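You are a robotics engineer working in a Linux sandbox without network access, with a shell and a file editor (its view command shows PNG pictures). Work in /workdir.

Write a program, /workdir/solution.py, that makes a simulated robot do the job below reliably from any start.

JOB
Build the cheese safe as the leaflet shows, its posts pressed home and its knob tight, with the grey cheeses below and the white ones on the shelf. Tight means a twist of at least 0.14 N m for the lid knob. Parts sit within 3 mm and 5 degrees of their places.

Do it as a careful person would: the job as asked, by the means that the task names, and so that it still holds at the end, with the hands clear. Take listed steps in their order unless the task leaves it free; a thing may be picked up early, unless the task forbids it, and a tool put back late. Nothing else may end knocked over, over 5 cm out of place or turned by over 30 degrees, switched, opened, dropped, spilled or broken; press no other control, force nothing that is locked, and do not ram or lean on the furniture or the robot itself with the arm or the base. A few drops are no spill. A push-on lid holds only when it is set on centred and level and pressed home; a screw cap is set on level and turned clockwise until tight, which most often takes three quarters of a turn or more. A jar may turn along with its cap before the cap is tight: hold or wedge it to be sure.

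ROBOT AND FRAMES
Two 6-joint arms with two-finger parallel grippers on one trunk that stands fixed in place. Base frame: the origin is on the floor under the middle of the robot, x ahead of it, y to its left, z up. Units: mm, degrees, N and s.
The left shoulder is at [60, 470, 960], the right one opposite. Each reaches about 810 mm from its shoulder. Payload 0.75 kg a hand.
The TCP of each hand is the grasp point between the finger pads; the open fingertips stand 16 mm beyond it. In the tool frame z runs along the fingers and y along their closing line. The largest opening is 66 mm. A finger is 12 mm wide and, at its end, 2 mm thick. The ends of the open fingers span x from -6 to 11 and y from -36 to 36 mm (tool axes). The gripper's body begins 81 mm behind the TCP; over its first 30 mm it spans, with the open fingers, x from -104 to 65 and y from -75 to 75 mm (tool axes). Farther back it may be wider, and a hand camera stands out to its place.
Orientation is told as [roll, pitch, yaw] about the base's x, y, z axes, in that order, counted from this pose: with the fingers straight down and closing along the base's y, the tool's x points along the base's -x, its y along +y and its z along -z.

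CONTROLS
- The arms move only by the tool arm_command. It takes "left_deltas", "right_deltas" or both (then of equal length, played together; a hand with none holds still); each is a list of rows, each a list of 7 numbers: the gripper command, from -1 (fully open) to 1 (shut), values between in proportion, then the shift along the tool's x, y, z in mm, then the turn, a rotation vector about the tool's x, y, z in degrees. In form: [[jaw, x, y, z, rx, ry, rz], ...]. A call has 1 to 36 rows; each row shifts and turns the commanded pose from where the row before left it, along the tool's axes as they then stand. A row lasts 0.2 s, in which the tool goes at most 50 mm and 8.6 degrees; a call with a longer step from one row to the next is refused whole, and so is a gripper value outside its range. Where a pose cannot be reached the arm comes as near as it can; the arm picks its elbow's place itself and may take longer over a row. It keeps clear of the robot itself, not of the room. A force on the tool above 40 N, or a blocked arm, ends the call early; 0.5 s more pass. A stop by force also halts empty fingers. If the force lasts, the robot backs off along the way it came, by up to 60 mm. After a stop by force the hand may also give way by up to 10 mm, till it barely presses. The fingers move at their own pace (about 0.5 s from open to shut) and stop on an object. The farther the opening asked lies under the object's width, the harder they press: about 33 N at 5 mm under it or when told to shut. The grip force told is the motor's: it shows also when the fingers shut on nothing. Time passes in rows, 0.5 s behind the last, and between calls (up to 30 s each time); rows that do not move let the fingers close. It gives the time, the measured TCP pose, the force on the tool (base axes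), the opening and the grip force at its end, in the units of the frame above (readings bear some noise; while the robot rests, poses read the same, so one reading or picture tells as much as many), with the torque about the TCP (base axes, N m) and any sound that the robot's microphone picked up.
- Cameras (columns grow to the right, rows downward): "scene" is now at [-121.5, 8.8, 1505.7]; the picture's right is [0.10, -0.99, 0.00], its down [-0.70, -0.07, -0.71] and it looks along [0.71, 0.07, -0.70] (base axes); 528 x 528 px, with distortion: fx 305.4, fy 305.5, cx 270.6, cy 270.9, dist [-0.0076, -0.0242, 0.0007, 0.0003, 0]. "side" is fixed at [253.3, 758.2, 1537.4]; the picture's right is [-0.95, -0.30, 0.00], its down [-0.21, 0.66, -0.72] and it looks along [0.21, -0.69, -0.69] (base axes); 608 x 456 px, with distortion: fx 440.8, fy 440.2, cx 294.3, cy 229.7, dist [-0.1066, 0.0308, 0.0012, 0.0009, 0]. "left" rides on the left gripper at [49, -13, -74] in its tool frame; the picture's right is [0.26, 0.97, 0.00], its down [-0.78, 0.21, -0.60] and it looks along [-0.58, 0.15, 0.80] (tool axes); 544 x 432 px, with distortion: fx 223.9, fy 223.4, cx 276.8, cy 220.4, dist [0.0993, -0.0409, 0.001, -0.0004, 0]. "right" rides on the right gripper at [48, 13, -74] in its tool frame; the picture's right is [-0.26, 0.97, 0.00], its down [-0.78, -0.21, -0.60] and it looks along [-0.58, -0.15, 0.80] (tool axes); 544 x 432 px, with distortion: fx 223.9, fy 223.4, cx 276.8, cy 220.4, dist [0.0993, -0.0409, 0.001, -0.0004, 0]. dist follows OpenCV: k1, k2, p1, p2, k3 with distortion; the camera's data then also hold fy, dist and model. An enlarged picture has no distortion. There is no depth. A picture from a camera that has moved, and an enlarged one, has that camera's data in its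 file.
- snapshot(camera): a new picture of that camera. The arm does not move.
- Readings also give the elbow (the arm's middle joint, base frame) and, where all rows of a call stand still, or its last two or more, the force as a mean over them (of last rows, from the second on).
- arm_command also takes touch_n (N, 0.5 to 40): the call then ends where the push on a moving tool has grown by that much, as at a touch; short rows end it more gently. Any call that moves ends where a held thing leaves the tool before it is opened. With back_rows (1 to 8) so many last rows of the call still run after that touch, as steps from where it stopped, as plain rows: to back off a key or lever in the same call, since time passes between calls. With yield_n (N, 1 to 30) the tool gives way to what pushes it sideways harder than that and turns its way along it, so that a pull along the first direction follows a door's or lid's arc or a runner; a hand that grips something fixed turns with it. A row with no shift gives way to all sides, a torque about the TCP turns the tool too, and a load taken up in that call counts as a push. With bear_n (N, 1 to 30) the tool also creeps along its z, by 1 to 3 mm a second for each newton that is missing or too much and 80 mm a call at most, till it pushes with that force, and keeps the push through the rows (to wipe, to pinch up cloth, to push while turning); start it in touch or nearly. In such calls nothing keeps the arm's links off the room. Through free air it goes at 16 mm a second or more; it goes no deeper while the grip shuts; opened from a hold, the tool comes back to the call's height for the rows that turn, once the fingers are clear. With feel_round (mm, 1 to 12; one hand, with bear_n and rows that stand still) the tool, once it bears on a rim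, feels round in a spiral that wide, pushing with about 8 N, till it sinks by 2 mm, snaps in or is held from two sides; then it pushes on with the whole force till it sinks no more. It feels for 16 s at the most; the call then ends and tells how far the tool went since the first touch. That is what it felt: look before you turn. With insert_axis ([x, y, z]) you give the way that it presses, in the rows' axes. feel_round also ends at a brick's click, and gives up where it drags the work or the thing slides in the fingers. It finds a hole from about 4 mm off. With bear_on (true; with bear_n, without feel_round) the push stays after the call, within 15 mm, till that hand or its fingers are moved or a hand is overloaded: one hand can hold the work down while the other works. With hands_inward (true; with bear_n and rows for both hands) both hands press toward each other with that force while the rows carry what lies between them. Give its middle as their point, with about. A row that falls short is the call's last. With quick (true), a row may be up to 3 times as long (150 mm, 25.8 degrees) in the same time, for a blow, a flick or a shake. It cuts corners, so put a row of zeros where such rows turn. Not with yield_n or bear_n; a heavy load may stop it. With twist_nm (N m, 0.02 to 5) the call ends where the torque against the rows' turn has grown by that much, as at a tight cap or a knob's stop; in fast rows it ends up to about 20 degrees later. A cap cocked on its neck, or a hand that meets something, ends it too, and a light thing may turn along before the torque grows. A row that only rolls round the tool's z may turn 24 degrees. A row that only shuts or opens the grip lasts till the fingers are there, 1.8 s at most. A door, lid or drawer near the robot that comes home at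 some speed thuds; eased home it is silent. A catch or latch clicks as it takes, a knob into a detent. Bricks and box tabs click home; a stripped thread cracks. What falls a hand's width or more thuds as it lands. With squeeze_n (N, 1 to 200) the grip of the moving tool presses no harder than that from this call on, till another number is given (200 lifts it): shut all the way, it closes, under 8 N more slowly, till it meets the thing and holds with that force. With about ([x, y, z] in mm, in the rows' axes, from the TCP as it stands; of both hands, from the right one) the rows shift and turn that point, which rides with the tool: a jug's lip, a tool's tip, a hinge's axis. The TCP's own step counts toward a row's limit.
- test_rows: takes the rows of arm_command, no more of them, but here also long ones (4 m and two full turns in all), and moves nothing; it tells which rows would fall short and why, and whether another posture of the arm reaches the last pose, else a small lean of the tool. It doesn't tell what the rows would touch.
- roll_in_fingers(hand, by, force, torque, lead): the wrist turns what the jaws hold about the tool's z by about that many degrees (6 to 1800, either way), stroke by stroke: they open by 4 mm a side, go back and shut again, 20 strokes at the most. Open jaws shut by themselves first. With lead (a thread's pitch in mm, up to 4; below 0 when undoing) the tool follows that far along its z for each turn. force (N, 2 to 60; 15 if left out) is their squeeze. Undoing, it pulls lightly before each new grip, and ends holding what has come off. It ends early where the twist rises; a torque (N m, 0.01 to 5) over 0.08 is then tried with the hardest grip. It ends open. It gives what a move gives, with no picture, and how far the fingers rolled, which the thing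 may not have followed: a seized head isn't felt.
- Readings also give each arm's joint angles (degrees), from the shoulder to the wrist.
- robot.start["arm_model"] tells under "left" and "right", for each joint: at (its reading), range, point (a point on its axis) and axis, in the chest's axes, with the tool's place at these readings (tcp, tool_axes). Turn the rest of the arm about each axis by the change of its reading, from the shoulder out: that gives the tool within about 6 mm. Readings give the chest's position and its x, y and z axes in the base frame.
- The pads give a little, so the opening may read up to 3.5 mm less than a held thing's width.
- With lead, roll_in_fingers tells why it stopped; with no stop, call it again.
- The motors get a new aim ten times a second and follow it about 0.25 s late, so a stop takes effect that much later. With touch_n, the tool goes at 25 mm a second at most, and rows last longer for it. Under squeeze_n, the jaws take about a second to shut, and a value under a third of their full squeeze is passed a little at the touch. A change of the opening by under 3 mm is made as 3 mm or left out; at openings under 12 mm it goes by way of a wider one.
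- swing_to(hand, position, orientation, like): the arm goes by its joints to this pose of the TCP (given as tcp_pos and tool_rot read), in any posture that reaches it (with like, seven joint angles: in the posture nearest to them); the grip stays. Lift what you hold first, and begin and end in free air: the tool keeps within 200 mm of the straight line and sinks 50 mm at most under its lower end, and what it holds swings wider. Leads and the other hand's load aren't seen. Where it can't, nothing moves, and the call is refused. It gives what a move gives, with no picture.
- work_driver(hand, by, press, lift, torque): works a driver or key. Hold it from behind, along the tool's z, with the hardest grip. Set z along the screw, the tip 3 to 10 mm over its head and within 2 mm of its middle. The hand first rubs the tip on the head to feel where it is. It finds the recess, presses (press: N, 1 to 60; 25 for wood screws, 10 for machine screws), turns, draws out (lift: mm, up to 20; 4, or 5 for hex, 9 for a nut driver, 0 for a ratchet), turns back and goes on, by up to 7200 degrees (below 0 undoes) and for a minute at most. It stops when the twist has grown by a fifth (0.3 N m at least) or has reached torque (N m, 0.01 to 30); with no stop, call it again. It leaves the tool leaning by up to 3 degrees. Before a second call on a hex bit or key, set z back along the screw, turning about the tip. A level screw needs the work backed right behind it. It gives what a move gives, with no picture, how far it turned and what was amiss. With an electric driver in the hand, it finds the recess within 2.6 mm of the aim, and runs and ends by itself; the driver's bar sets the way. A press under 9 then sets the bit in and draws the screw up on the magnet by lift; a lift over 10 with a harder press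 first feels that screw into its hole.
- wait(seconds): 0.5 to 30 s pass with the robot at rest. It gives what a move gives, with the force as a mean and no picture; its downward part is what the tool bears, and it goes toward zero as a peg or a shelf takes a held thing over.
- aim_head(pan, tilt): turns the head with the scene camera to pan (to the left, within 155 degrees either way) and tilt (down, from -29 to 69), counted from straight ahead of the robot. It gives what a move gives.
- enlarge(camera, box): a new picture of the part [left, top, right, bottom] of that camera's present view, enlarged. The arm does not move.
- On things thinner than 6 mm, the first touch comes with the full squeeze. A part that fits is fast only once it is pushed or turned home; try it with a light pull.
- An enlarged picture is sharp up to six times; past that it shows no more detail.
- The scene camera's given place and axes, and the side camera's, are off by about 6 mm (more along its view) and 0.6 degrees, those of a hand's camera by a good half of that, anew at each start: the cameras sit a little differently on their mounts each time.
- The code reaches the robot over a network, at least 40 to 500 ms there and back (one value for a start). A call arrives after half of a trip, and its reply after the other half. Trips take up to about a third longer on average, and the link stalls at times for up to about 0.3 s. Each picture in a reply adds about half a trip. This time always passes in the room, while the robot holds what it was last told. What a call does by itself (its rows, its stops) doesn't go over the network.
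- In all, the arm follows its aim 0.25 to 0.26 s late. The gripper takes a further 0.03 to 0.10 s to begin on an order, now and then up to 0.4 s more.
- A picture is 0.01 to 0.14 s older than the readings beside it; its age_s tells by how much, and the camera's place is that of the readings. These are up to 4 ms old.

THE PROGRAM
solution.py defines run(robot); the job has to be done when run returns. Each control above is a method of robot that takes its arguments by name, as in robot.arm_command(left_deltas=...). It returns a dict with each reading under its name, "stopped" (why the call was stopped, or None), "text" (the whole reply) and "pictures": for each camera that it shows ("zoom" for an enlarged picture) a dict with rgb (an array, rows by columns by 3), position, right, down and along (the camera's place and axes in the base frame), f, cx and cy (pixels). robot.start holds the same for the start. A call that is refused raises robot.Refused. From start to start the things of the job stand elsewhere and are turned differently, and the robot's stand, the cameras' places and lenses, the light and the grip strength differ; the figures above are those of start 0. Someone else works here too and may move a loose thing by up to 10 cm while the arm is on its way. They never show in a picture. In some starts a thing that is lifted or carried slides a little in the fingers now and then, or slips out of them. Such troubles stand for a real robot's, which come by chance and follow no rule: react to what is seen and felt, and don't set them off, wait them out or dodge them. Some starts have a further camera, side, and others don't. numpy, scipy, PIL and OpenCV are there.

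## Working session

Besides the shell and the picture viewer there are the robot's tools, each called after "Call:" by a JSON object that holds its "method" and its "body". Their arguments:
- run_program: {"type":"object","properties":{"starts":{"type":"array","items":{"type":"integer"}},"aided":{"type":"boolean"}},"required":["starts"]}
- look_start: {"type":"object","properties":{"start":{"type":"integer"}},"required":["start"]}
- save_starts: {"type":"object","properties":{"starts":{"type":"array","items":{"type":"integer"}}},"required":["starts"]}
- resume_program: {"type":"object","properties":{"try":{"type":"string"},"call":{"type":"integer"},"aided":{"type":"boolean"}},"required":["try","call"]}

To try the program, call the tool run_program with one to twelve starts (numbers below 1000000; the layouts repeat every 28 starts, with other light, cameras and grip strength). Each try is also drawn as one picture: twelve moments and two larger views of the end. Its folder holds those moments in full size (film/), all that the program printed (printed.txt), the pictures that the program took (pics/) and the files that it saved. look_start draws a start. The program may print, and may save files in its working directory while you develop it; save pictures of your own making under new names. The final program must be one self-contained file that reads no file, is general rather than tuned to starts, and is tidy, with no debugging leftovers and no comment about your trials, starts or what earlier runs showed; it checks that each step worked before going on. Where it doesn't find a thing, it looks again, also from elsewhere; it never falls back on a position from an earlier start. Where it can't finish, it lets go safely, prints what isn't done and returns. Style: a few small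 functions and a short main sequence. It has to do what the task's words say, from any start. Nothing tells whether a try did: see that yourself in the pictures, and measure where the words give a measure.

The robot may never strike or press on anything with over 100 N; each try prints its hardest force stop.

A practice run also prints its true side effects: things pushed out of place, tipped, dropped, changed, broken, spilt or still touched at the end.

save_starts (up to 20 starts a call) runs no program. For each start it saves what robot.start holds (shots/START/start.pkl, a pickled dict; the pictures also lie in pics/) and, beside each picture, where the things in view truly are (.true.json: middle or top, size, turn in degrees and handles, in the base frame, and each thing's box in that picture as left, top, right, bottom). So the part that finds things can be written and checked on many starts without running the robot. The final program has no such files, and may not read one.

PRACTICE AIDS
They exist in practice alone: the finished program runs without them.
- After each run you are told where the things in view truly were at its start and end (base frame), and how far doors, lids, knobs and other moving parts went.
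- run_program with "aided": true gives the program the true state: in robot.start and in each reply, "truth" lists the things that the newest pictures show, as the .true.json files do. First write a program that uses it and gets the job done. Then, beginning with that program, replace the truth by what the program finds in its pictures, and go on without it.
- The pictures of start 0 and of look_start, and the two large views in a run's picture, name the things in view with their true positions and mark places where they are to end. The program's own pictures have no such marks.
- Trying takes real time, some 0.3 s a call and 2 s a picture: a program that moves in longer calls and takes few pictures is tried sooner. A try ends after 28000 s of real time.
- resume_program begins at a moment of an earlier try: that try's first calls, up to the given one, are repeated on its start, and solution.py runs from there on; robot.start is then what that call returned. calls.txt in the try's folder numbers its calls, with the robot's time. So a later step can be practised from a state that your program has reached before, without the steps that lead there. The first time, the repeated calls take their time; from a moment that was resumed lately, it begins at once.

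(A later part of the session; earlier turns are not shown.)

```bash
cd /workdir; cat src/30_vision.py
```

```text
# ---------------------------------------------------------------- fitting shapes to pictures

BINS = 12


def picture_pose(picture):
    left, _, right = np.linalg.svd(np.c_[picture['right'], picture['down'], picture['along']])
    return pose(picture['position'], left @ right)


class Camera(Body):
    def __init__(self, name, picture, local, parent):
        super().__init__(name, None, local, parent)
        self.f, self.centre = picture['f'], np.array([picture['cx'], picture['cy']])
        self.size = np.array(picture['rgb'].shape[1::-1])

    def project(self, points):
        """The points' pixels, and the points in the camera's frame."""
        p = carry(inverse(self.pose), points)
        return self.centre + self.f * p[:, :2] / np.maximum(p[:, 2:], 1e-3), p

    def shoot(self, robot, points, most):
        """A picture without distortion, enlarged up to most times on the points."""
        pixels = np.clip(self.project(points)[0], 0, self.size) if points is not None else np.outer((0, 1), self.size)
        half = self.size / 2 * np.clip((1.1 * np.ptp(pixels, axis=0) / self.size).max(), 1 / most, 1)
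        middle = np.clip((pixels.min(0) + pixels.max(0)) / 2, half, self.size - half)
        return robot.enlarge(camera=self.name, box=np.r_[middle - half, middle + half].tolist())['pictures']['zoom']


class View(Camera):
    """A picture without distortion, and the edges in it."""

    def __init__(self, picture, camera):
        super().__init__(camera.name, picture, np.eye(4), camera)
        self.rgb = picture['rgb']
        smooth = cv2.GaussianBlur(self.rgb.astype(np.float32), (0, 0), 1.1)
        self.gx, self.gy = (cv2.Sobel(smooth, -1, *d, scale=1 / 8) for d in ((1, 0), (0, 1)))
        self.faint = max(1.2, 2.5 * np.percentile(np.linalg.norm(self.gx, axis=2), 45))
        self.maps = {}

    def rays(self, pixels):
        flat = (np.asarray(pixels, float) - self.centre) / self.f
        return np.c_[flat, np.ones(len(flat))] @ self.pose[:3, :3].T

    def may_show(self, body):
        pixels, p = self.project(carry(body.pose, body.shape.bounds))
        return p[:, 2].max() > 0 and (pixels.max(0) > 0).all() and (pixels.min(0) < self.size).all()

    def flow(self, points):
        """How each point's pixel moves with the point."""
        p = self.project(points)[1]
        lens = np.zeros((len(p), 2, 3))
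        lens[:, 0, 0] = lens[:, 1, 1] = 1
        lens[:, :, 2] = -p[:, :2] / p[:, 2:]
        return self.f / p[:, 2, None, None] * lens @ self.pose[:3, :3].T

    def nearness(self, reach):
        """For each edge direction, how much nearer than usual each pixel is to such an edge."""
        if 0 not in self.maps:
            xx, xy, yy = ((a * b).sum(2) for a, b in ((self.gx, self.gx), (self.gx, self.gy), (self.gy, self.gy)))
            angle, power = np.arctan2(2 * xy, xx - yy) / 2, np.sqrt(xx + yy)
            gx, gy = (np.int16(40 * power * way(angle)) for way in (np.cos, np.sin))
            edge = cv2.Canny(gx, gy, 40 * self.faint, 70 * self.faint, L2gradient=True) > 0
            along = [np.abs(wrap(angle * BINS / np.pi - k, BINS)) < 1 for k in range(BINS)]
            self.maps[0] = [cv2.distanceTransform(np.uint8(~(edge & a)), cv2.DIST_L2, 3) for a in along]
        if reach not in self.maps:
            near = [np.exp(-np.minimum(d / reach, 9) ** 2 / 2) for d in self.maps[0]]
            near = np.array([n - .8 * cv2.blur(n, (int(8 * reach + 9),) * 2) for n in near])
            self.maps[reach] = np.pad(near, ((0, 0), (1, 1), (1, 1)))
        return self.maps[reach]

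    def crossings(self, pixels, normals, reach):
        """The offsets and strengths of the edges that lie along each pixel's normal."""
        along = np.c_[-normals[:, 1], normals[:, 0]]
        offsets = np.arange(-reach - 1, reach + 2)
        across = aside = 0
        for side in (-2, 0, 2):
            at = np.float32((pixels + side * along)[:, None] + offsets[:, None] * normals[:, None])
            gx, gy = (cv2.remap(g, at, None, cv2.INTER_LINEAR) for g in (self.gx, self.gy))
            across = across + (gx * normals[:, 0, None, None] + gy * normals[:, 1, None, None]) / 3
            aside = aside + np.abs(gx * along[:, 0, None, None] + gy * along[:, 1, None, None]) / 3
        across, aside = np.linalg.norm(across, axis=2), np.linalg.norm(aside, axis=2)
        a, b, c = across[:, :-2], across[:, 1:-1], across[:, 2:]
        clear = (b - 2 * aside[:, 1:-1]) / self.faint
        strength = np.where((b > a) & (b >= c), np.clip(clear, 0, 5) / 5, 0)
        return offsets[1:-1] + np.clip((a - c) / np.minimum(2 * (a + c - 2 * b), -1e-6), -1, 1), strength


def hidden(eye, points, bodies):
    out = np.zeros(len(points), bool)
    for body in bodies:
        back = inverse(body.pose)
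        own_eye, own = carry(back, eye), carry(back, points)
        for block in body.shape.blocks:
            out |= block.hides(own_eye, own)
    return out


class Marks:
    """The points on a body's lines that a view should show."""

    def __init__(self, view, body, bodies, gap=7, most=220):
        self.view, self.body = view, body
        own, ways = body.shape.lines(carry(inverse(body.pose), view.at))
        pixels, p = view.project(carry(body.pose, own))
        keep = np.nonzero((p[:, 2] > 15) & ((pixels > 6) & (pixels < view.size - 7)).all(1))[0]
        keep = keep[np.sort(np.unique(pixels[keep] // gap @ [1, 1000], return_index=True)[1])]
        keep = keep[np.linspace(0, len(keep) - 1, min(len(keep), 3 * most)).astype(int)]
        keep = keep[~hidden(view.at, carry(body.pose, own[keep]), [b for b in bodies if b is not body and view.may_show(b)])]
        keep = keep[np.linspace(0, len(keep) - 1, min(len(keep), most)).astype(int)]
        self.own, self.ways = own[keep], ways[keep]

    def linear(self, free):
        """Pixels, edge normals, and the pixels' rates with the free bodies' shifts and turns."""
        points = carry(self.body.pose, self.own)
        flow = self.view.flow(points)
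        way = unit(np.einsum('nij,nj->ni', flow, self.ways @ self.body.pose[:3, :3].T))
        rates = np.zeros((len(points), 2, 6 * len(free)))
        for k, body in enumerate(free):
            sign = (body in self.body.line()) - (body in self.view.line())
            if sign:
                axes = body.pose[:3, :3]
                turns = np.cross(axes.T, (points - body.at)[:, None]).transpose(0, 2, 1)
                rates[:, :, 6 * k:6 * k + 6] = sign * np.concatenate([flow @ axes, flow @ np.radians(turns)], 2)
        return self.view.project(points)[0], np.c_[-way[:, 1], way[:, 0]], rates


class Belief:
    """The joint uncertainty of all poses: what a picture tells of some bodies corrects the others too."""

    def __init__(self):
        self.bodies, self.cover = [], np.zeros((0, 0))

    def rows(self, body):
        if body not in self.bodies:
            self.bodies.append(body)
            self.cover = np.pad(self.cover, (0, 6))
        return 6 * self.bodies.index(body) + np.arange(6)

    def doubt(self, body, spread, keep=1.):
        """Keeps that share of the body's error, and adds a new one."""
        rows = self.rows(body)
        self.cover[rows] *= keep
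        self.cover[:, rows] *= keep
        self.cover[rows, rows] += np.square(spread)

    def rates(self, bodies):
        out = np.zeros((6 * len(bodies), len(self.cover)))
        for k, body in enumerate(bodies):
            out[6 * k:6 * k + 6, self.rows(body)] = body.rates()
        return out

    def learn(self, fit):
        shift = fit.shift
        fit.undo()
        gain = np.linalg.solve(fit.prior, self.rates(fit.free) @ self.cover).T
        for body, step in zip(self.bodies, (gain @ shift).reshape(-1, 6)):
            body.nudge(step)
        self.cover = self.cover - gain @ (fit.prior - fit.cover) @ gain.T
        self.cover = (self.cover + self.cover.T) / 2


class Fit:
    """Moves bodies, as far as the belief allows, till the seen ones' lines lie on the views' edges."""

    def __init__(self, views, seen, bodies, belief):
        self.views, self.seen, self.bodies = views, seen, bodies
        self.mark()
        moving = {body for m in self.marks for body in set(m.body.line()) ^ set(m.view.line())}
        self.free = [body for body in belief.bodies if body in moving]
        self.start = [body.local for body in self.free]
        rates = belief.rates(self.free)
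        self.prior = rates @ belief.cover @ rates.T + 1e-5 * np.eye(len(rates))
        self.cover, self.shift, self.met = self.prior, np.zeros(len(self.prior)), {}
        self.random = np.random.default_rng(0)

    def mark(self):
        marks = [Marks(view, body, self.bodies) for view in self.views for body in self.seen if view.may_show(body)]
        self.marks = [m for m in marks if len(m.own) > 3]

    def move_to(self, shift):
        self.shift = shift
        for body, start, step in zip(self.free, self.start, shift.reshape(-1, 6)):
            body.local = start @ pose(step[:3], step[3:])

    def search(self, tries=2000):
        """Finds the rough poses: a cloud of guesses along the six least known ways is drawn together."""
        if not self.marks:
            return self
        linear = [[part[::1 + len(m.own) // 70] for part in m.linear(self.free)] for m in self.marks]
        root = np.linalg.cholesky(self.prior)
        flow = np.concatenate([rates for *_, rates in linear]) @ root
        power, ways = np.linalg.eigh(np.einsum('nij,nik->jk', flow, flow) / len(flow))
        power, ways = power[-6:], root @ ways[:, -6:]
        cloud = self.random.normal(size=(tries, 6)) * self.random.uniform(.5, 1.5, (tries, 1))
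        cloud[0] = 0
        for k, reach in enumerate([r for r in (12, 8, 5) if r < np.sqrt(power.sum()) / 2] + [3, 3, 2, 2]):
            score = -(cloud ** 2).sum(1) / 6
            for m, (pixels, normals, rates) in zip(self.marks, linear):
                at = np.float32(rates @ ways) @ np.float32(cloud.T) + np.float32(pixels[:, :, None] + 1.5)
                u, v = (np.clip(at[:, i], 0, m.view.size[i] + 1).astype(np.int32) for i in (0, 1))
                way = np.round(np.arctan2(normals[:, 1], normals[:, 0]) * BINS / np.pi).astype(int) % BINS
                score += m.view.nearness(reach)[way[:, None], v, u].sum(0)
            best = cloud[np.argsort(-score)[:tries // 60]]
            jitter = self.random.uniform(.3, 1.5, (tries, 1)) / np.sqrt(power / (.6 * reach) ** 2 + 2 + k)
            cloud = best[self.random.integers(len(best), size=tries)] + jitter * self.random.normal(size=cloud.shape)
            cloud[:len(best)] = best
        self.move_to(ways @ best[0])
        self.mark()
        return self

    def polish(self, reaches=(5, 3, 2, 1.3)):
        """Settles the poses on the edges, and notes how well each body's lines are met."""
        weight = np.linalg.inv(self.prior)
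        for reach in reaches if self.marks else ():
            found, span = [], int(2.5 * reach) + 2
            for m in self.marks:
                pixels, normals, rates = m.linear(self.free)
                found.append((np.einsum('ni,nij->nj', normals, rates), *m.view.crossings(pixels, normals, span)))
            rates, offsets, strength = (np.vstack(part) for part in zip(*found))
            step = np.zeros(len(weight))
            for _ in range(6):
                miss = offsets - (rates @ step)[:, None]
                likely = strength * np.exp(-(miss / reach) ** 2 / 2)
                share = likely / (.08 + likely.sum(1, keepdims=True))
                firm = rates.T @ (rates * share.sum(1)[:, None]) / 4 + weight
                step += np.linalg.solve(firm, rates.T @ (share * miss).sum(1) / 4 - weight @ (self.shift + step))
            self.cover = np.linalg.inv(firm)
            self.move_to(self.shift + step)
            hits = np.split(likely.max(1) > .12, np.cumsum([len(m.own) for m in self.marks])[:-1])
            self.met = dict(zip(self.marks, hits))
        return self

    def count(self, body=None, view=None):
        """How many marks of a body or a view there are, and what share of them lies on an edge."""
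        hits = [h for m, h in self.met.items() if body in (None, m.body) and view in (None, m.view)]
        total = sum(map(len, hits))
        return total, sum(h.sum() for h in hits) / max(total, 1)

    def undo(self):
        self.move_to(0 * self.shift)
```

```bash
cd /workdir; cat src/40_arm.py src/50_plan.py
```

```text
# ---------------------------------------------------------------- the arms

DOWN = np.diag([-1., 1, -1])
UPPER, CRANK, FOREARM, HAND = 305.9, 11.31, 300., 199.7
LIMITS = np.array([[-175, 175], [-104, 70], [2, 178], [-175, 175], [-105, 126], [-175, 175]])
SAG = np.array([0, .15, .14, .55, .3, 0])               # degrees per N m of the arm's own weight
SOFT = np.array([.5, .17, .17, 1., .6, 1.])             # degrees per N m of a push
FRICTION = np.array([.22, .38, .42, .15, .1, .12])      # degrees that a joint trails its command
SLACK = np.array([2, 2, 2, .5, .5, .5])                 # the part of a hand's error that changes with posture


def about(axis, degrees):
    c, s = np.cos(np.radians(degrees)), np.sin(np.radians(degrees))
    return np.array([[c, 0, s], [0, 1, 0], [-s, 0, c]] if axis == 1 else [[c, -s, 0], [s, c, 0], [0, 0, 1]])


def apart(one, two):
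    """How far two poses lie apart, a degree counting as 3 mm."""
    return np.linalg.norm(step_of(inverse(one) @ two) * (1, 1, 1, 3, 3, 3))


def between(one, two, count):
    """So many poses on the straight way from one to two."""
    step = step_of(inverse(one) @ two)
    return [one @ pose(*np.split(step * k / count, 2)) for k in range(1, count + 1)]


def read_pose(reading, side):
    turn = Rotation.from_euler('xyz', reading[side + '_tool_rot'], degrees=True)
    return pose(reading[side + '_tcp_pos'], turn.as_matrix() @ DOWN)


class Chain:
    """An arm's joints: waist, shoulder, elbow, forearm roll, wrist pitch, wrist roll."""

    def __init__(self, shoulder):
        self.shoulder, self.sign = np.array(shoulder, float), -np.sign(shoulder[1])

    def links(self, q):
        """The tool's pose, a point on each joint's axis, and the axes."""
        waist = about(2, self.sign * q[0])
        fore = waist @ about(1, q[1] + q[2])
        elbow = self.shoulder + UPPER * (waist @ about(1, q[1] + CRANK))[:, 2]
        wrist = elbow + FOREARM * fore[:, 2]
        rolled = fore @ about(2, self.sign * q[3])
        tool = rolled @ about(1, q[4]) @ about(2, self.sign * q[5])
        axes = [(0, 0, self.sign), waist[:, 1], waist[:, 1], self.sign * fore[:, 2], rolled[:, 1], self.sign * tool[:, 2]]
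        points = [self.shoulder, self.shoulder, elbow, wrist, wrist, wrist]
        return pose(wrist + HAND * tool[:, 2], tool), np.array(points), np.array(axes)

    def tool(self, q):
        return self.links(q)[0]

    def rates(self, q):
        """The tool's shift and turn (base axes) for a degree of each joint."""
        tool, points, axes = self.links(q)
        return np.vstack([np.radians(np.cross(axes, tool[:3, 3] - points)).T, axes.T])

    def weight(self, q):
        """The torque (N m) of the arm's own weight about each joint."""
        tool, points, axes = self.links(q)
        masses = ((points[1] + points[2]) / 2, 8, 2), ((points[2] + points[3]) / 2, 9, 4), (carry(tool, (0, 0, -100)), 9, 6)
        return sum((np.cross(at - points, (0, 0, -newton / 1000)) * axes).sum(1) * (np.arange(6) < carriers)
                   for at, newton, carriers in masses)

    def spare(self, tool):
        """How much farther the wrist could reach."""
        return UPPER + FOREARM - np.linalg.norm(carry(tool, (0, 0, -HAND)) - self.shoulder)

    def joints(self, tool, like=None):
        """The joint angles for a tool pose (or as near as the arm reaches), with the wrist posed like that."""
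        x, y, z = carry(tool, (0, 0, -HAND)) - self.shoulder
        far = np.sqrt(x * x + y * y + z * z)
        bend = np.arccos(np.clip((far ** 2 - UPPER ** 2 - FOREARM ** 2) / (2 * UPPER * FOREARM), -1, 1))
        lift = np.degrees(np.arccos(z / far) - np.arcsin(FOREARM * np.sin(bend) / far))
        waist, bend = np.degrees([np.arctan2(y, x), bend])
        R = (about(2, waist) @ about(1, lift + bend)).T @ tool[:3, :3]
        roll, pitch, twist = np.degrees(np.arctan2([R[1, 2], np.hypot(*R[:2, 2]), R[2, 1]], [R[0, 2], R[2, 2], -R[2, 0]]))
        both = [np.array([self.sign * waist, lift - CRANK, bend + CRANK, wrap(self.sign * roll + k), pitch * s,
                          wrap(self.sign * twist + k)]) for k, s in ((0, 1), (180, -1))]
        return both[0] if like is None else min(both, key=lambda q: np.abs(q - like).sum())


class Arm(Body):
    """An arm whose joints read wrong by unknown offsets; its hand rides on it with some slack."""

    def __init__(self, robot, side, belief):
        super().__init__(side)
        self.robot, self.belief, self.chain = robot, belief, Chain((60, 470 if side == 'left' else -470, 960))
        self.hand = Body('hand', GRIPPER, parent=self)
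        self.fingers = [Body('finger', finger_shape(sign), parent=self.hand) for sign in (1, -1)]
        picture = robot.start['pictures'][side]
        self.camera = Camera(side, picture, inverse(read_pose(robot.start, side)) @ picture_pose(picture), self.hand)
        self.mount, self.load, self.jaw, self.command, self.heard = self.camera.local, None, WIDEST, None, ''
        self.q, self.offsets, self.way, self.trim = None, np.zeros(6), np.zeros(6), np.zeros((3, 6))
        self.read(robot.start)
        self.seen_from = self.local
        belief.doubt(self, (1.5, .6, .6, 3.5, 1.6, 1.3))
        belief.doubt(self.hand, SLACK)
        belief.doubt(self.camera, (3, 3, 4, .4, .4, .4))

    @property
    def joints(self):
        return self.chain.joints(self.hand.pose, self.q)

    def rates(self):
        return np.vstack([self.local[:3, :3].T @ part for part in np.split(self.chain.rates(self.q + self.offsets), 2)])

    def nudge(self, step):
        self.offsets = self.offsets + step
        self.local = self.chain.tool(self.q + self.offsets)

    def stand_at(self, tool):
        self.q = self.chain.joints(tool, self.q)
        self.nudge(0)

    def read(self, reply):
        self.stand_at(read_pose(reply, self.name))
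        self.opening, self.force = reply[self.name + '_opening'], np.array(reply[self.name + '_ft_force'])
        self.heard += reply.get('heard') or ''
        for finger, sign in zip(self.fingers, (1, -1)):
            finger.local = pose((0, sign * self.opening / 2, 0))

    def view(self, points=None, most=2.5):
        """A picture from the hand's camera. What was known of the slack fades with the way since the last one."""
        picture = self.camera.shoot(self.robot, points, most)
        self.stand_at(picture_pose(picture) @ inverse(self.mount))
        keep = np.exp(-(apart(self.seen_from, self.local) / 170) ** 2 / 2 - .01)
        self.hand.local, self.seen_from = pose(*np.split(keep * step_of(self.hand.local), 2)), self.local
        self.belief.doubt(self.hand, SLACK * np.sqrt(1 - keep ** 2), keep)
        return View(picture, self.camera)

    def lag(self, q, way):
        """How far the command has to lead joints that move that way."""
        weight = self.chain.weight(q)
        friction = FRICTION + .3 * SAG * np.abs(weight) * (0, 1, 0, 0, 0, 0)
        return way * friction - SAG * weight + self.trim[np.sign(way).astype(int), np.arange(6)]

    def sync(self):
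        """Makes the commanded pose known, without moving."""
        self.command = self.chain.tool(self.q + self.lag(self.q, 0 * self.way))
        angles = Rotation.from_matrix(self.command[:3, :3] @ DOWN).as_euler('xyz', degrees=True)
        self.read(self.robot.swing_to(hand=self.name, position=self.command[:3, 3].tolist(), orientation=angles.tolist(),
                                      like=np.insert(self.q, 2, 0).tolist()))

    def commands(self, path, push=(0, 0, 0)):
        """The commanded poses that lead the true hand along the path while it pushes with that force."""
        at, self.moved, out = self.q, np.zeros(6), []
        for T in path:
            q = self.chain.joints(T @ inverse(self.hand.local), at + self.offsets) - self.offsets
            torque = np.degrees(self.chain.rates(q + self.offsets)[:3].T @ push) / 1000
            moves = np.abs(q - at) > .03
            way = np.where(moves, np.sign(q - at), self.way)
            if not out and (way != self.way).any():
                out.append(self.chain.tool(at + self.lag(at, way) + SOFT * torque))
            self.moved = np.where(way == self.way, self.moved, 0) + np.abs(q - at) * moves
            at, self.way = np.where(moves, q, at), way
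            out.append(self.chain.tool(at + self.lag(at, way) + SOFT * torque))
        return out

    def row(self, goal):
        step, self.command = step_of(inverse(self.command) @ goal), goal
        return [1 - 2 * self.jaw / WIDEST, *step.tolist()]

    def follow(self, path, push=(0, 0, 0), free=True):
        """Moves along the path. After a move through free air, the joints' lag is learnt."""
        drive({self: self.commands(path, push)})
        if free:
            miss = self.chain.joints(self.command, self.q) - self.q - self.lag(self.q, self.way)
            self.trim[self.way.astype(int), np.arange(6)] += .4 * np.clip(miss, -.4, .4) * (self.moved > .1)

    def glide(self, goal, gap=12, **how):
        self.follow(between(self.hand.pose, goal, int(apart(self.hand.pose, goal) / gap) + 1), **how)

    def settle(self, goal, point=(0, 0, 0), within=.7, upright=.8):
        """Goes to the goal, and corrects till that point of the tool is there; a miss in height counts less."""
        for _ in range(4):
            self.glide(goal)
            if np.linalg.norm((carry(self.hand.pose, point) - carry(goal, point)) * (1, 1, upright)) < within:
                break

    def grip(self, opening, **how):
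        self.jaw = opening
        drive({self: [self.command] * 2}, **how)


def drive(commands, **how):
    """Sends the arms through their commanded poses, together."""
    rows = {arm: [] for arm in commands}
    for goals in zip(*commands.values()):
        count = int(max(apart(arm.command, goal) for arm, goal in zip(commands, goals)) / 25) + 1
        for arm, goal in zip(commands, goals):
            rows[arm] += [arm.row(T) for T in between(arm.command, goal, count)]
    for k in range(0, len(rows[arm]), 36):
        reply = arm.robot.arm_command(**{a.name + '_deltas': r[k:k + 36] for a, r in rows.items()}, **how)
        for arm in commands:
            arm.read(reply)
        if reply['stopped']:
            for arm in commands:
                arm.sync()
            raise Trouble(reply['stopped'])

# ---------------------------------------------------------------- choosing grips and ways

def aim(heading, tilt, roll=0):
    """The turn of a tool that leans from straight down by tilt, toward that heading."""
    return about(2, heading) @ about(1, -tilt) @ DOWN @ about(2, roll)


def grip_at(point, heading, tilt, roll, depth=4):
    """A tool pose with the point between the pads, so far beyond the TCP."""
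    return pose(point, aim(heading, tilt, roll)) @ pose((-3, 0, -depth))


def lifted(T, rise):
    return pose((0, 0, rise)) @ T


def backed(T, way):
    return T @ pose((0, 0, -way))


class Room:
    """The solids that an arm has to keep clear of."""

    def __init__(self, things):
        solids = [(thing.pose, np.array(solid[:3]), solid[3]) for thing in things for solid in thing.shape.solids]
        self.back = np.array([inverse(T @ pose(ranges.mean(1))) for T, ranges, _ in solids])
        self.radius = np.array([radius for *_, radius in solids])
        self.half = np.array([np.ptp(ranges, axis=1) / 2 - (radius, radius, 0) for _, ranges, radius in solids])

    def gaps(self, points, k=slice(None)):
        """The distance from each solid to each point."""
        own = points @ self.back[k, :3, :3].transpose(0, 2, 1) + self.back[k, None, :3, 3]
        out = np.maximum(np.abs(own) - self.half[k, None], 0)
        return np.hypot(np.maximum(np.hypot(out[..., 0], out[..., 1]) - self.radius[k, None], 0), out[..., 2])

    def gap(self, points, weights=1):
        middle = points.mean(0, keepdims=True)
        near = self.gaps(middle)[:, 0] < np.linalg.norm(points - middle, axis=1).max() + 40
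        return (self.gaps(points, near) * weights).min(initial=40)

    def clearance(self, chain, q, opening):
        """How far the hand and the forearm stay off; the fingertips' gaps count more, as they are known best."""
        tool, (_, _, elbow, wrist, *_), _ = chain.links(q)
        fingers = np.vstack([(FINGER_SKIN + (0, opening / 2, 0)) * (1, side, 1) for side in (1, -1)])
        limb = np.vstack([np.linspace(carry(tool, (0, 0, -150)), wrist, 3), np.linspace(wrist, elbow, 10)])
        return min(self.gap(carry(tool, fingers), np.interp(fingers[:, 2], (-40, 10), (1, 2.5))),
                   self.gap(carry(tool, PALM_SKIN)), self.gaps(limb).min() - 36)


def strain(chain, tool):
    """The joint angles for a tool pose, and a cost that grows near the ends of the reach and the joints."""
    spare, q = chain.spare(tool), chain.joints(tool)
    play = min((q - LIMITS[:, 0]).min(), (LIMITS[:, 1] - q).min(), q[4] - 6)
    return q, (12 / spare) ** 2 + (9 / play) ** 2 if spare > 3 and play > 5 else np.inf


def station_cost(arm, room, tool, opening, rise, most=np.inf):
    """The cost of taking or leaving a thing with this tool pose, and the free pose to come from and go to."""
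    (q, cost), (high, more) = strain(arm.chain, tool), strain(arm.chain, lifted(tool, rise))
    cost = max(cost, more) + (np.abs(q - high).max() / 60) ** 2
    if cost >= most:
        return np.inf, None
    gap = room.clearance(arm.chain, q, opening)
    if gap < 1 or cost + (10 / gap) ** 2 >= most:
        return np.inf, None
    ways = []
    for out in (backed(tool, 50), lifted(backed(tool, 35), 25), lifted(tool, 45), lifted(backed(tool, 20), 55)):
        (end, extra), middle = strain(arm.chain, out), arm.chain.joints(between(tool, out, 2)[0])
        if extra < np.inf:
            gaps = [gap] + [room.clearance(arm.chain, joints, opening) / share for joints, share in ((middle, 1), (end, 1.5))]
            ways.append((cost + extra / 4 + (10 / max(min(gaps), .1)) ** 2, out))
    return min(ways, key=lambda way: way[0], default=(np.inf, None))


def raised(chain, q, rise):
    """The joints with the tool that much higher, and drawn in as far as the reach needs."""
    tool = lifted(chain.tool(q), rise)
    wrist = carry(tool, (0, 0, -HAND)) - chain.shoulder
    share = min(1, np.sqrt(max(585 ** 2 - wrist[2] ** 2, 1)) / np.hypot(*wrist[:2]))
    joints = chain.joints(pose((*(share - 1) * wrist[:2], 0)) @ tool, q)
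    return np.clip(joints, LIMITS[:, 0] + 8, LIMITS[:, 1] - 8)


def route(arm, room, goal):
    """Tool poses on a clear way to the goal's joint angles, led over the things as far as needed."""
    chain, start = arm.chain, arm.joints
    load = [carry(arm.load.local, skin(box(*solid[:3]), 14)) for solid in arm.load.shape.solids] if arm.load else []

    def gap(q):
        return min([room.clearance(chain, q, max(arm.jaw, arm.opening))] + [room.gap(carry(chain.tool(q), p)) for p in load])

    ends, ways = [(chain.tool(q), gap(q)) for q in (start, goal)], []
    for first, last in sorted(product((0, 50, 110, 190), repeat=2), key=sum):
        knots = [start] + [raised(chain, q, rise) for q, rise in ((start, first), (goal, last)) if rise] + [goal]
        path = [q for a, b in zip(knots, knots[1:])
                for q in np.linspace(a, b, int(max(np.abs(b - a) * (9, 9, 8, 4, 4, 3)) / 20) + 2)[1:]]
        tools = [chain.tool(q) for q in path]
        wanted = [min([22] + [.8 * free + .1 * apart(end, tool) for end, free in ends]) for tool in tools]
        ways.append((min(gap(q) / max(need, 1) for q, need in zip(path, wanted)), tools))
        if ways[-1][0] >= 1:
            break
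    share, tools = max(ways, key=lambda way: way[0])
    if share < .4:
        raise Trouble('there is no clear way')
    return tools
```

```bash
cd /workdir; cat src/60_bench.py src/70_kinds.py
```

```text
# ---------------------------------------------------------------- the bench

PARK = np.array([-32, -5, 85, 0, 75, 0.])
STANDING = np.array([1, 1, .05, .03, .03, 1.])
WOBBLE = np.array([.15, .15, .05, .03, .03, .1])


class Bench:
    """The arms, the cameras, the things, and what is believed of their poses."""

    def __init__(self, robot):
        self.robot, self.belief, self.things = robot, Belief(), []
        picture = robot.start['pictures']['scene']
        self.head = Body('head', local=picture_pose(picture))
        self.eye = Camera('scene', picture, np.eye(4), self.head)
        self.belief.doubt(self.eye, (5, 5, 8, .5, .5, .5))
        self.table = Body('table', SHAPES['table'])
        self.arms = [Arm(robot, side, self.belief) for side in ('left', 'right')]

    @property
    def base(self):
        return self.named('base')[0]

    def named(self, name):
        return [thing for thing in self.things if thing.name == name]

    def add(self, name, local, parent, spread=None):
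        thing = Body(name, SHAPES[name], local, parent)
        self.things.append(thing)
        if spread is not None:
            self.belief.doubt(thing, spread)
        return thing

    def hand_over(self, thing, parent, spread, local=None):
        """From now on the thing rides on that parent."""
        thing.put(thing.pose if local is None else parent.pose @ local, parent)
        self.belief.doubt(thing, spread, keep=0)

    def room(self, without=None, extra=()):
        return Room([self.table, *extra] + [thing for thing in self.things if thing is not without])

    def view(self, points, most=6):
        return View(self.eye.shoot(self.robot, points, most), self.eye)

    def match(self, views, seen):
        """Fits the bodies to the views, leaving out those that don't fit; returns those that did."""
        bodies = self.things + [part for arm in self.arms for part in (arm.hand, *arm.fingers)]
        while True:
            fit = Fit(views, seen, bodies, self.belief).search().polish()
            counts = {body: fit.count(body) for body in seen}
            seen = [body for body, (count, share) in counts.items() if count > 7 and share > .4]
            if not seen:
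                fit.undo()
                return []
            if all(body in seen or count < 25 for body, (count, _) in counts.items()):
                self.belief.learn(fit)
                return seen
            fit.undo()

    def panorama(self):
        """Three enlarged pictures side by side, which show the whole work top."""
        side = self.eye.size[0] / 3
        top = self.eye.project(carry(self.table.pose, [(490, 0, 30)]))[0][0, 1] - side / 2
        tiles = [self.robot.enlarge(camera='scene', box=[k * side, round(top), (k + 1) * side, round(top) + side])
                 ['pictures']['zoom'] for k in range(3)]
        log('TILES', [(t['f'], t['cx'], t['cy'], t['rgb'].shape) for t in tiles])
        return View({**tiles[0], 'rgb': np.hstack([tile['rgb'] for tile in tiles])}, self.eye)

    def look(self, arm, points=None):
        """Corrects the poses of the hand, its load and the things in its view; the head looks at the points too."""
        views, found = [arm.view()], []
        if arm.load:
            self.belief.doubt(arm.load, (.7, .3, .7, .7, .7, .7))
            found = self.match(views, [arm.load])
        found += self.match(views, [thing for thing in self.things if thing is not arm.load])
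        if points is not None:
            found += self.match([self.view(points)], self.things)
        return found

    def travel(self, arm, tool):
        room = self.room(arm.load, [other.hand for other in self.arms if other is not arm])
        arm.follow(route(arm, room, arm.chain.joints(tool)))

    def park(self, *arms):
        for arm in arms:
            if np.abs(arm.joints - PARK).max() > 5:
                self.travel(arm, arm.chain.tool(PARK))

    def calibrate(self, arm):
        """Finds the camera's place on the hand from the fingers, and the joints' offsets from the kit."""
        middle = self.base.at
        for tilt, heading, opening in ((15, 25, WIDEST), (35, -15, 18)):
            spot = np.array([middle[0] - 110, middle[1] / 2 - 170 * arm.chain.sign, middle[2] + 230])
            arm.jaw = opening
            self.travel(arm, pose(spot, aim(heading * arm.chain.sign, tilt, 180)))
            views = [arm.view()]
            self.match(views, arm.fingers)
            if not self.match(views, self.things):
                raise Trouble(f'the {arm.name} hand does not see the kit')

# ---------------------------------------------------------------- how each part is handled

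HOVER = 14


class Kind:
    """How a part is handled. Grips are (tool pose on the part, cost); turns are its symmetries.

    It comes free of its holder after a lift by out, and meets the rim of its place at the height rim. Where the
    reach demands it, it may be taken with skewed jaws, or be left to slide the last of the way down its grooves.
    """

    def __init__(self, grips, turns, width, opening, out, rim, play, squeeze=200, skews=(0,), slides=(0,)):
        self.grips, self.turns = sorted(grips, key=lambda grip: grip[1]), turns
        self.width, self.opening, self.out, self.rim, self.squeeze = width, opening, out, rim, squeeze
        self.play, self.skews, self.slides, self.release = np.array(play), skews, slides, width + 10


def leaning(points, headings, tilts, rolls=(180, 0), depth=4):
    """Grips from these points, headings and tilts; those with the camera on top see more and are preferred."""
    return [(grip_at(point, heading, tilt, roll, depth), cost + (roll == 0))
            for (point, cost), heading, tilt, roll in product(points, headings, tilts, rolls)]


def rail_grips(places, headings):
    return leaning([((0, y, HIGH - 9), abs(y) / 50) for y in places], headings, range(0, 81, 10), depth=7)


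QUARTERS, ANY_TURN, IN_GROOVES = range(0, 360, 90), range(0, 360, 10), (.5, .7, 4, .5, .3, .3)
POST_FOOT = Kind(leaning([((0, 0, z), z / 30) for z in (25, 45, 65)], QUARTERS, range(30, 81, 10)), [0], 24, 44, 0, 0, STANDING)
ROUND = Kind(leaning([((0, 0, 18), 0)], [0], range(12, 70, 8), depth=8), ANY_TURN, 49, 64, 40, 0, STANDING * 2, squeeze=4)
KINDS = {
    'post': Kind(leaning([((0, 0, z), z / 200) for z in (60, 85, 110)], [0], range(30, 81, 10), [180]),
                 QUARTERS, 24, 44, 28, TENON, (.2, .2, 1, .2, .2, .5)),
    'grey cheese': ROUND, 'white cheese': ROUND,
    'end panel': Kind(rail_grips(range(-40, 41, 20), (90, -90)), [0], 6, 24, 32, POST_HIGH, IN_GROOVES, slides=(0, 10, 20)),
    'long panel': Kind(rail_grips(range(-75, 76, 25), [90]), (0, 180), 6, 26, 32, POST_HIGH, IN_GROOVES,
                       skews=(0, 5, -5, 8, -8), slides=(0, 10, 20, 30)),
    'shelf': Kind(leaning([((0, 0, 32), 0)], range(0, 180, 10), range(20, 71, 10), depth=6),
                  (0, 180), 18, 36, 25, POST_HIGH - LEDGE_HIGH, (1.5, 1.5, 2, 1, 1, 1)),
    'lid': Kind(leaning([((0, 0, 24), 0)], range(0, 180, 10), range(20, 61, 8), depth=11), (0, 180), 8, 26, 25, LID_UNDER, (2, 2, 2, 1, 1, 1)),
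    'knob': Kind(leaning([((0, 0, 25), 0)], [0], range(20, 61, 8)), ANY_TURN, 34, 52, 30, STUD, (1, 1, 2, 1, 1, 0), squeeze=18)}


class Plan:
    """Which arm takes a thing by which grip, and which of the equal poses of its place it goes to."""

    def __init__(self, bench, thing, place, kind=None, arms=None, most=np.inf):
        self.thing, self.kind, self.cost, self.arm, self.final = thing, kind or KINDS[thing.name], most, None, True
        kind, rooms = self.kind, (bench.room(thing, extra=[place]), bench.room())
        for (grip, cost), arm in product(kind.grips, arms or bench.arms):
            ends = [(lifted(grip, slide), kind.rim + HOVER - slide, slide / 8) for slide in kind.slides]
            more, last, end, way_out = self.station(arm, rooms[0], place, ends, kind.release, self.cost - cost)
            starts = [(pose(grip[:3, 3], about(2, skew) @ grip[:3, :3]), kind.out, abs(skew) / 3) for skew in kind.skews]
            rest, first, start, way_in = self.station(arm, rooms[1], thing, starts, kind.opening, self.cost - cost - more)
            if cost + more + rest < self.cost:
                self.cost, self.arm, self.entry, self.exit = cost + more + rest, arm, way_in, way_out
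                self.grip, self.pick, self.slide = spin(first) @ grip, spin(first) @ start, end[2, 3] - grip[2, 3]
                self.place = Body(place.name, place.shape, place.local @ spin(last - first), place.parent)

    def station(self, arm, room, body, choices, opening, most):
        """The cheapest of these tool poses on the body, in any of its turns, and the free way to it."""
        best = np.inf, None, None, None
        for (grip, rise, extra), turn in product(choices, self.kind.turns if most > 0 else ()):
            tool = body.pose @ spin(turn) @ grip
            cost, free = station_cost(arm, room, tool, opening, rise, min(best[0], most) - extra)
            if cost + extra < best[0]:
                best = cost + extra, turn, grip, inverse(tool) @ free
        return best

    @property
    def rim(self):
        return self.kind.rim * self.final

    def tool(self, rise=0, aside=(0, 0)):
        """The tool pose that holds the thing so far over its place."""
        return pose((*aside, rise)) @ self.place.pose @ inverse(self.thing.local)

    def height(self):
        return self.thing.at[2] - self.place.at[2]


def choose(bench, things, place):
    """The best plan for one of these things; where the way by a resting place is better, the plan to go there."""
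    best = min((Plan(bench, thing, place, most=60) for thing in things), key=lambda plan: plan.cost)
    cost = best.cost - 4
    for thing, spot in product(things, resting_places(bench, place) if cost > 4 else ()):
        first, home = Plan(bench, thing, spot, most=cost), (thing.local, thing.parent)
        thing.local, thing.parent = spot.local, spot.parent
        second = Plan(bench, thing, place, most=cost - first.cost)
        thing.local, thing.parent = home
        if first.arm and second.arm:
            best, cost, first.final = first, first.cost + second.cost, False
    if best.arm is None:
        raise Trouble(f'the {place.name} is out of reach')
    return best


def resting_places(bench, place):
    """Where one hand can leave a thing for the other."""
    if place.name == 'lid':
        return [Body('lid', place.shape, pose((-22, y, POST_HIGH)), bench.base) for y in (-35, 35)]
    if place.name in ('grey cheese', 'white cheese', 'knob'):
        return [Body(place.name, place.shape, pose((-4, y, TENON)), *bench.named('stand')) for y in (0, -60, 60)]
    return []
```

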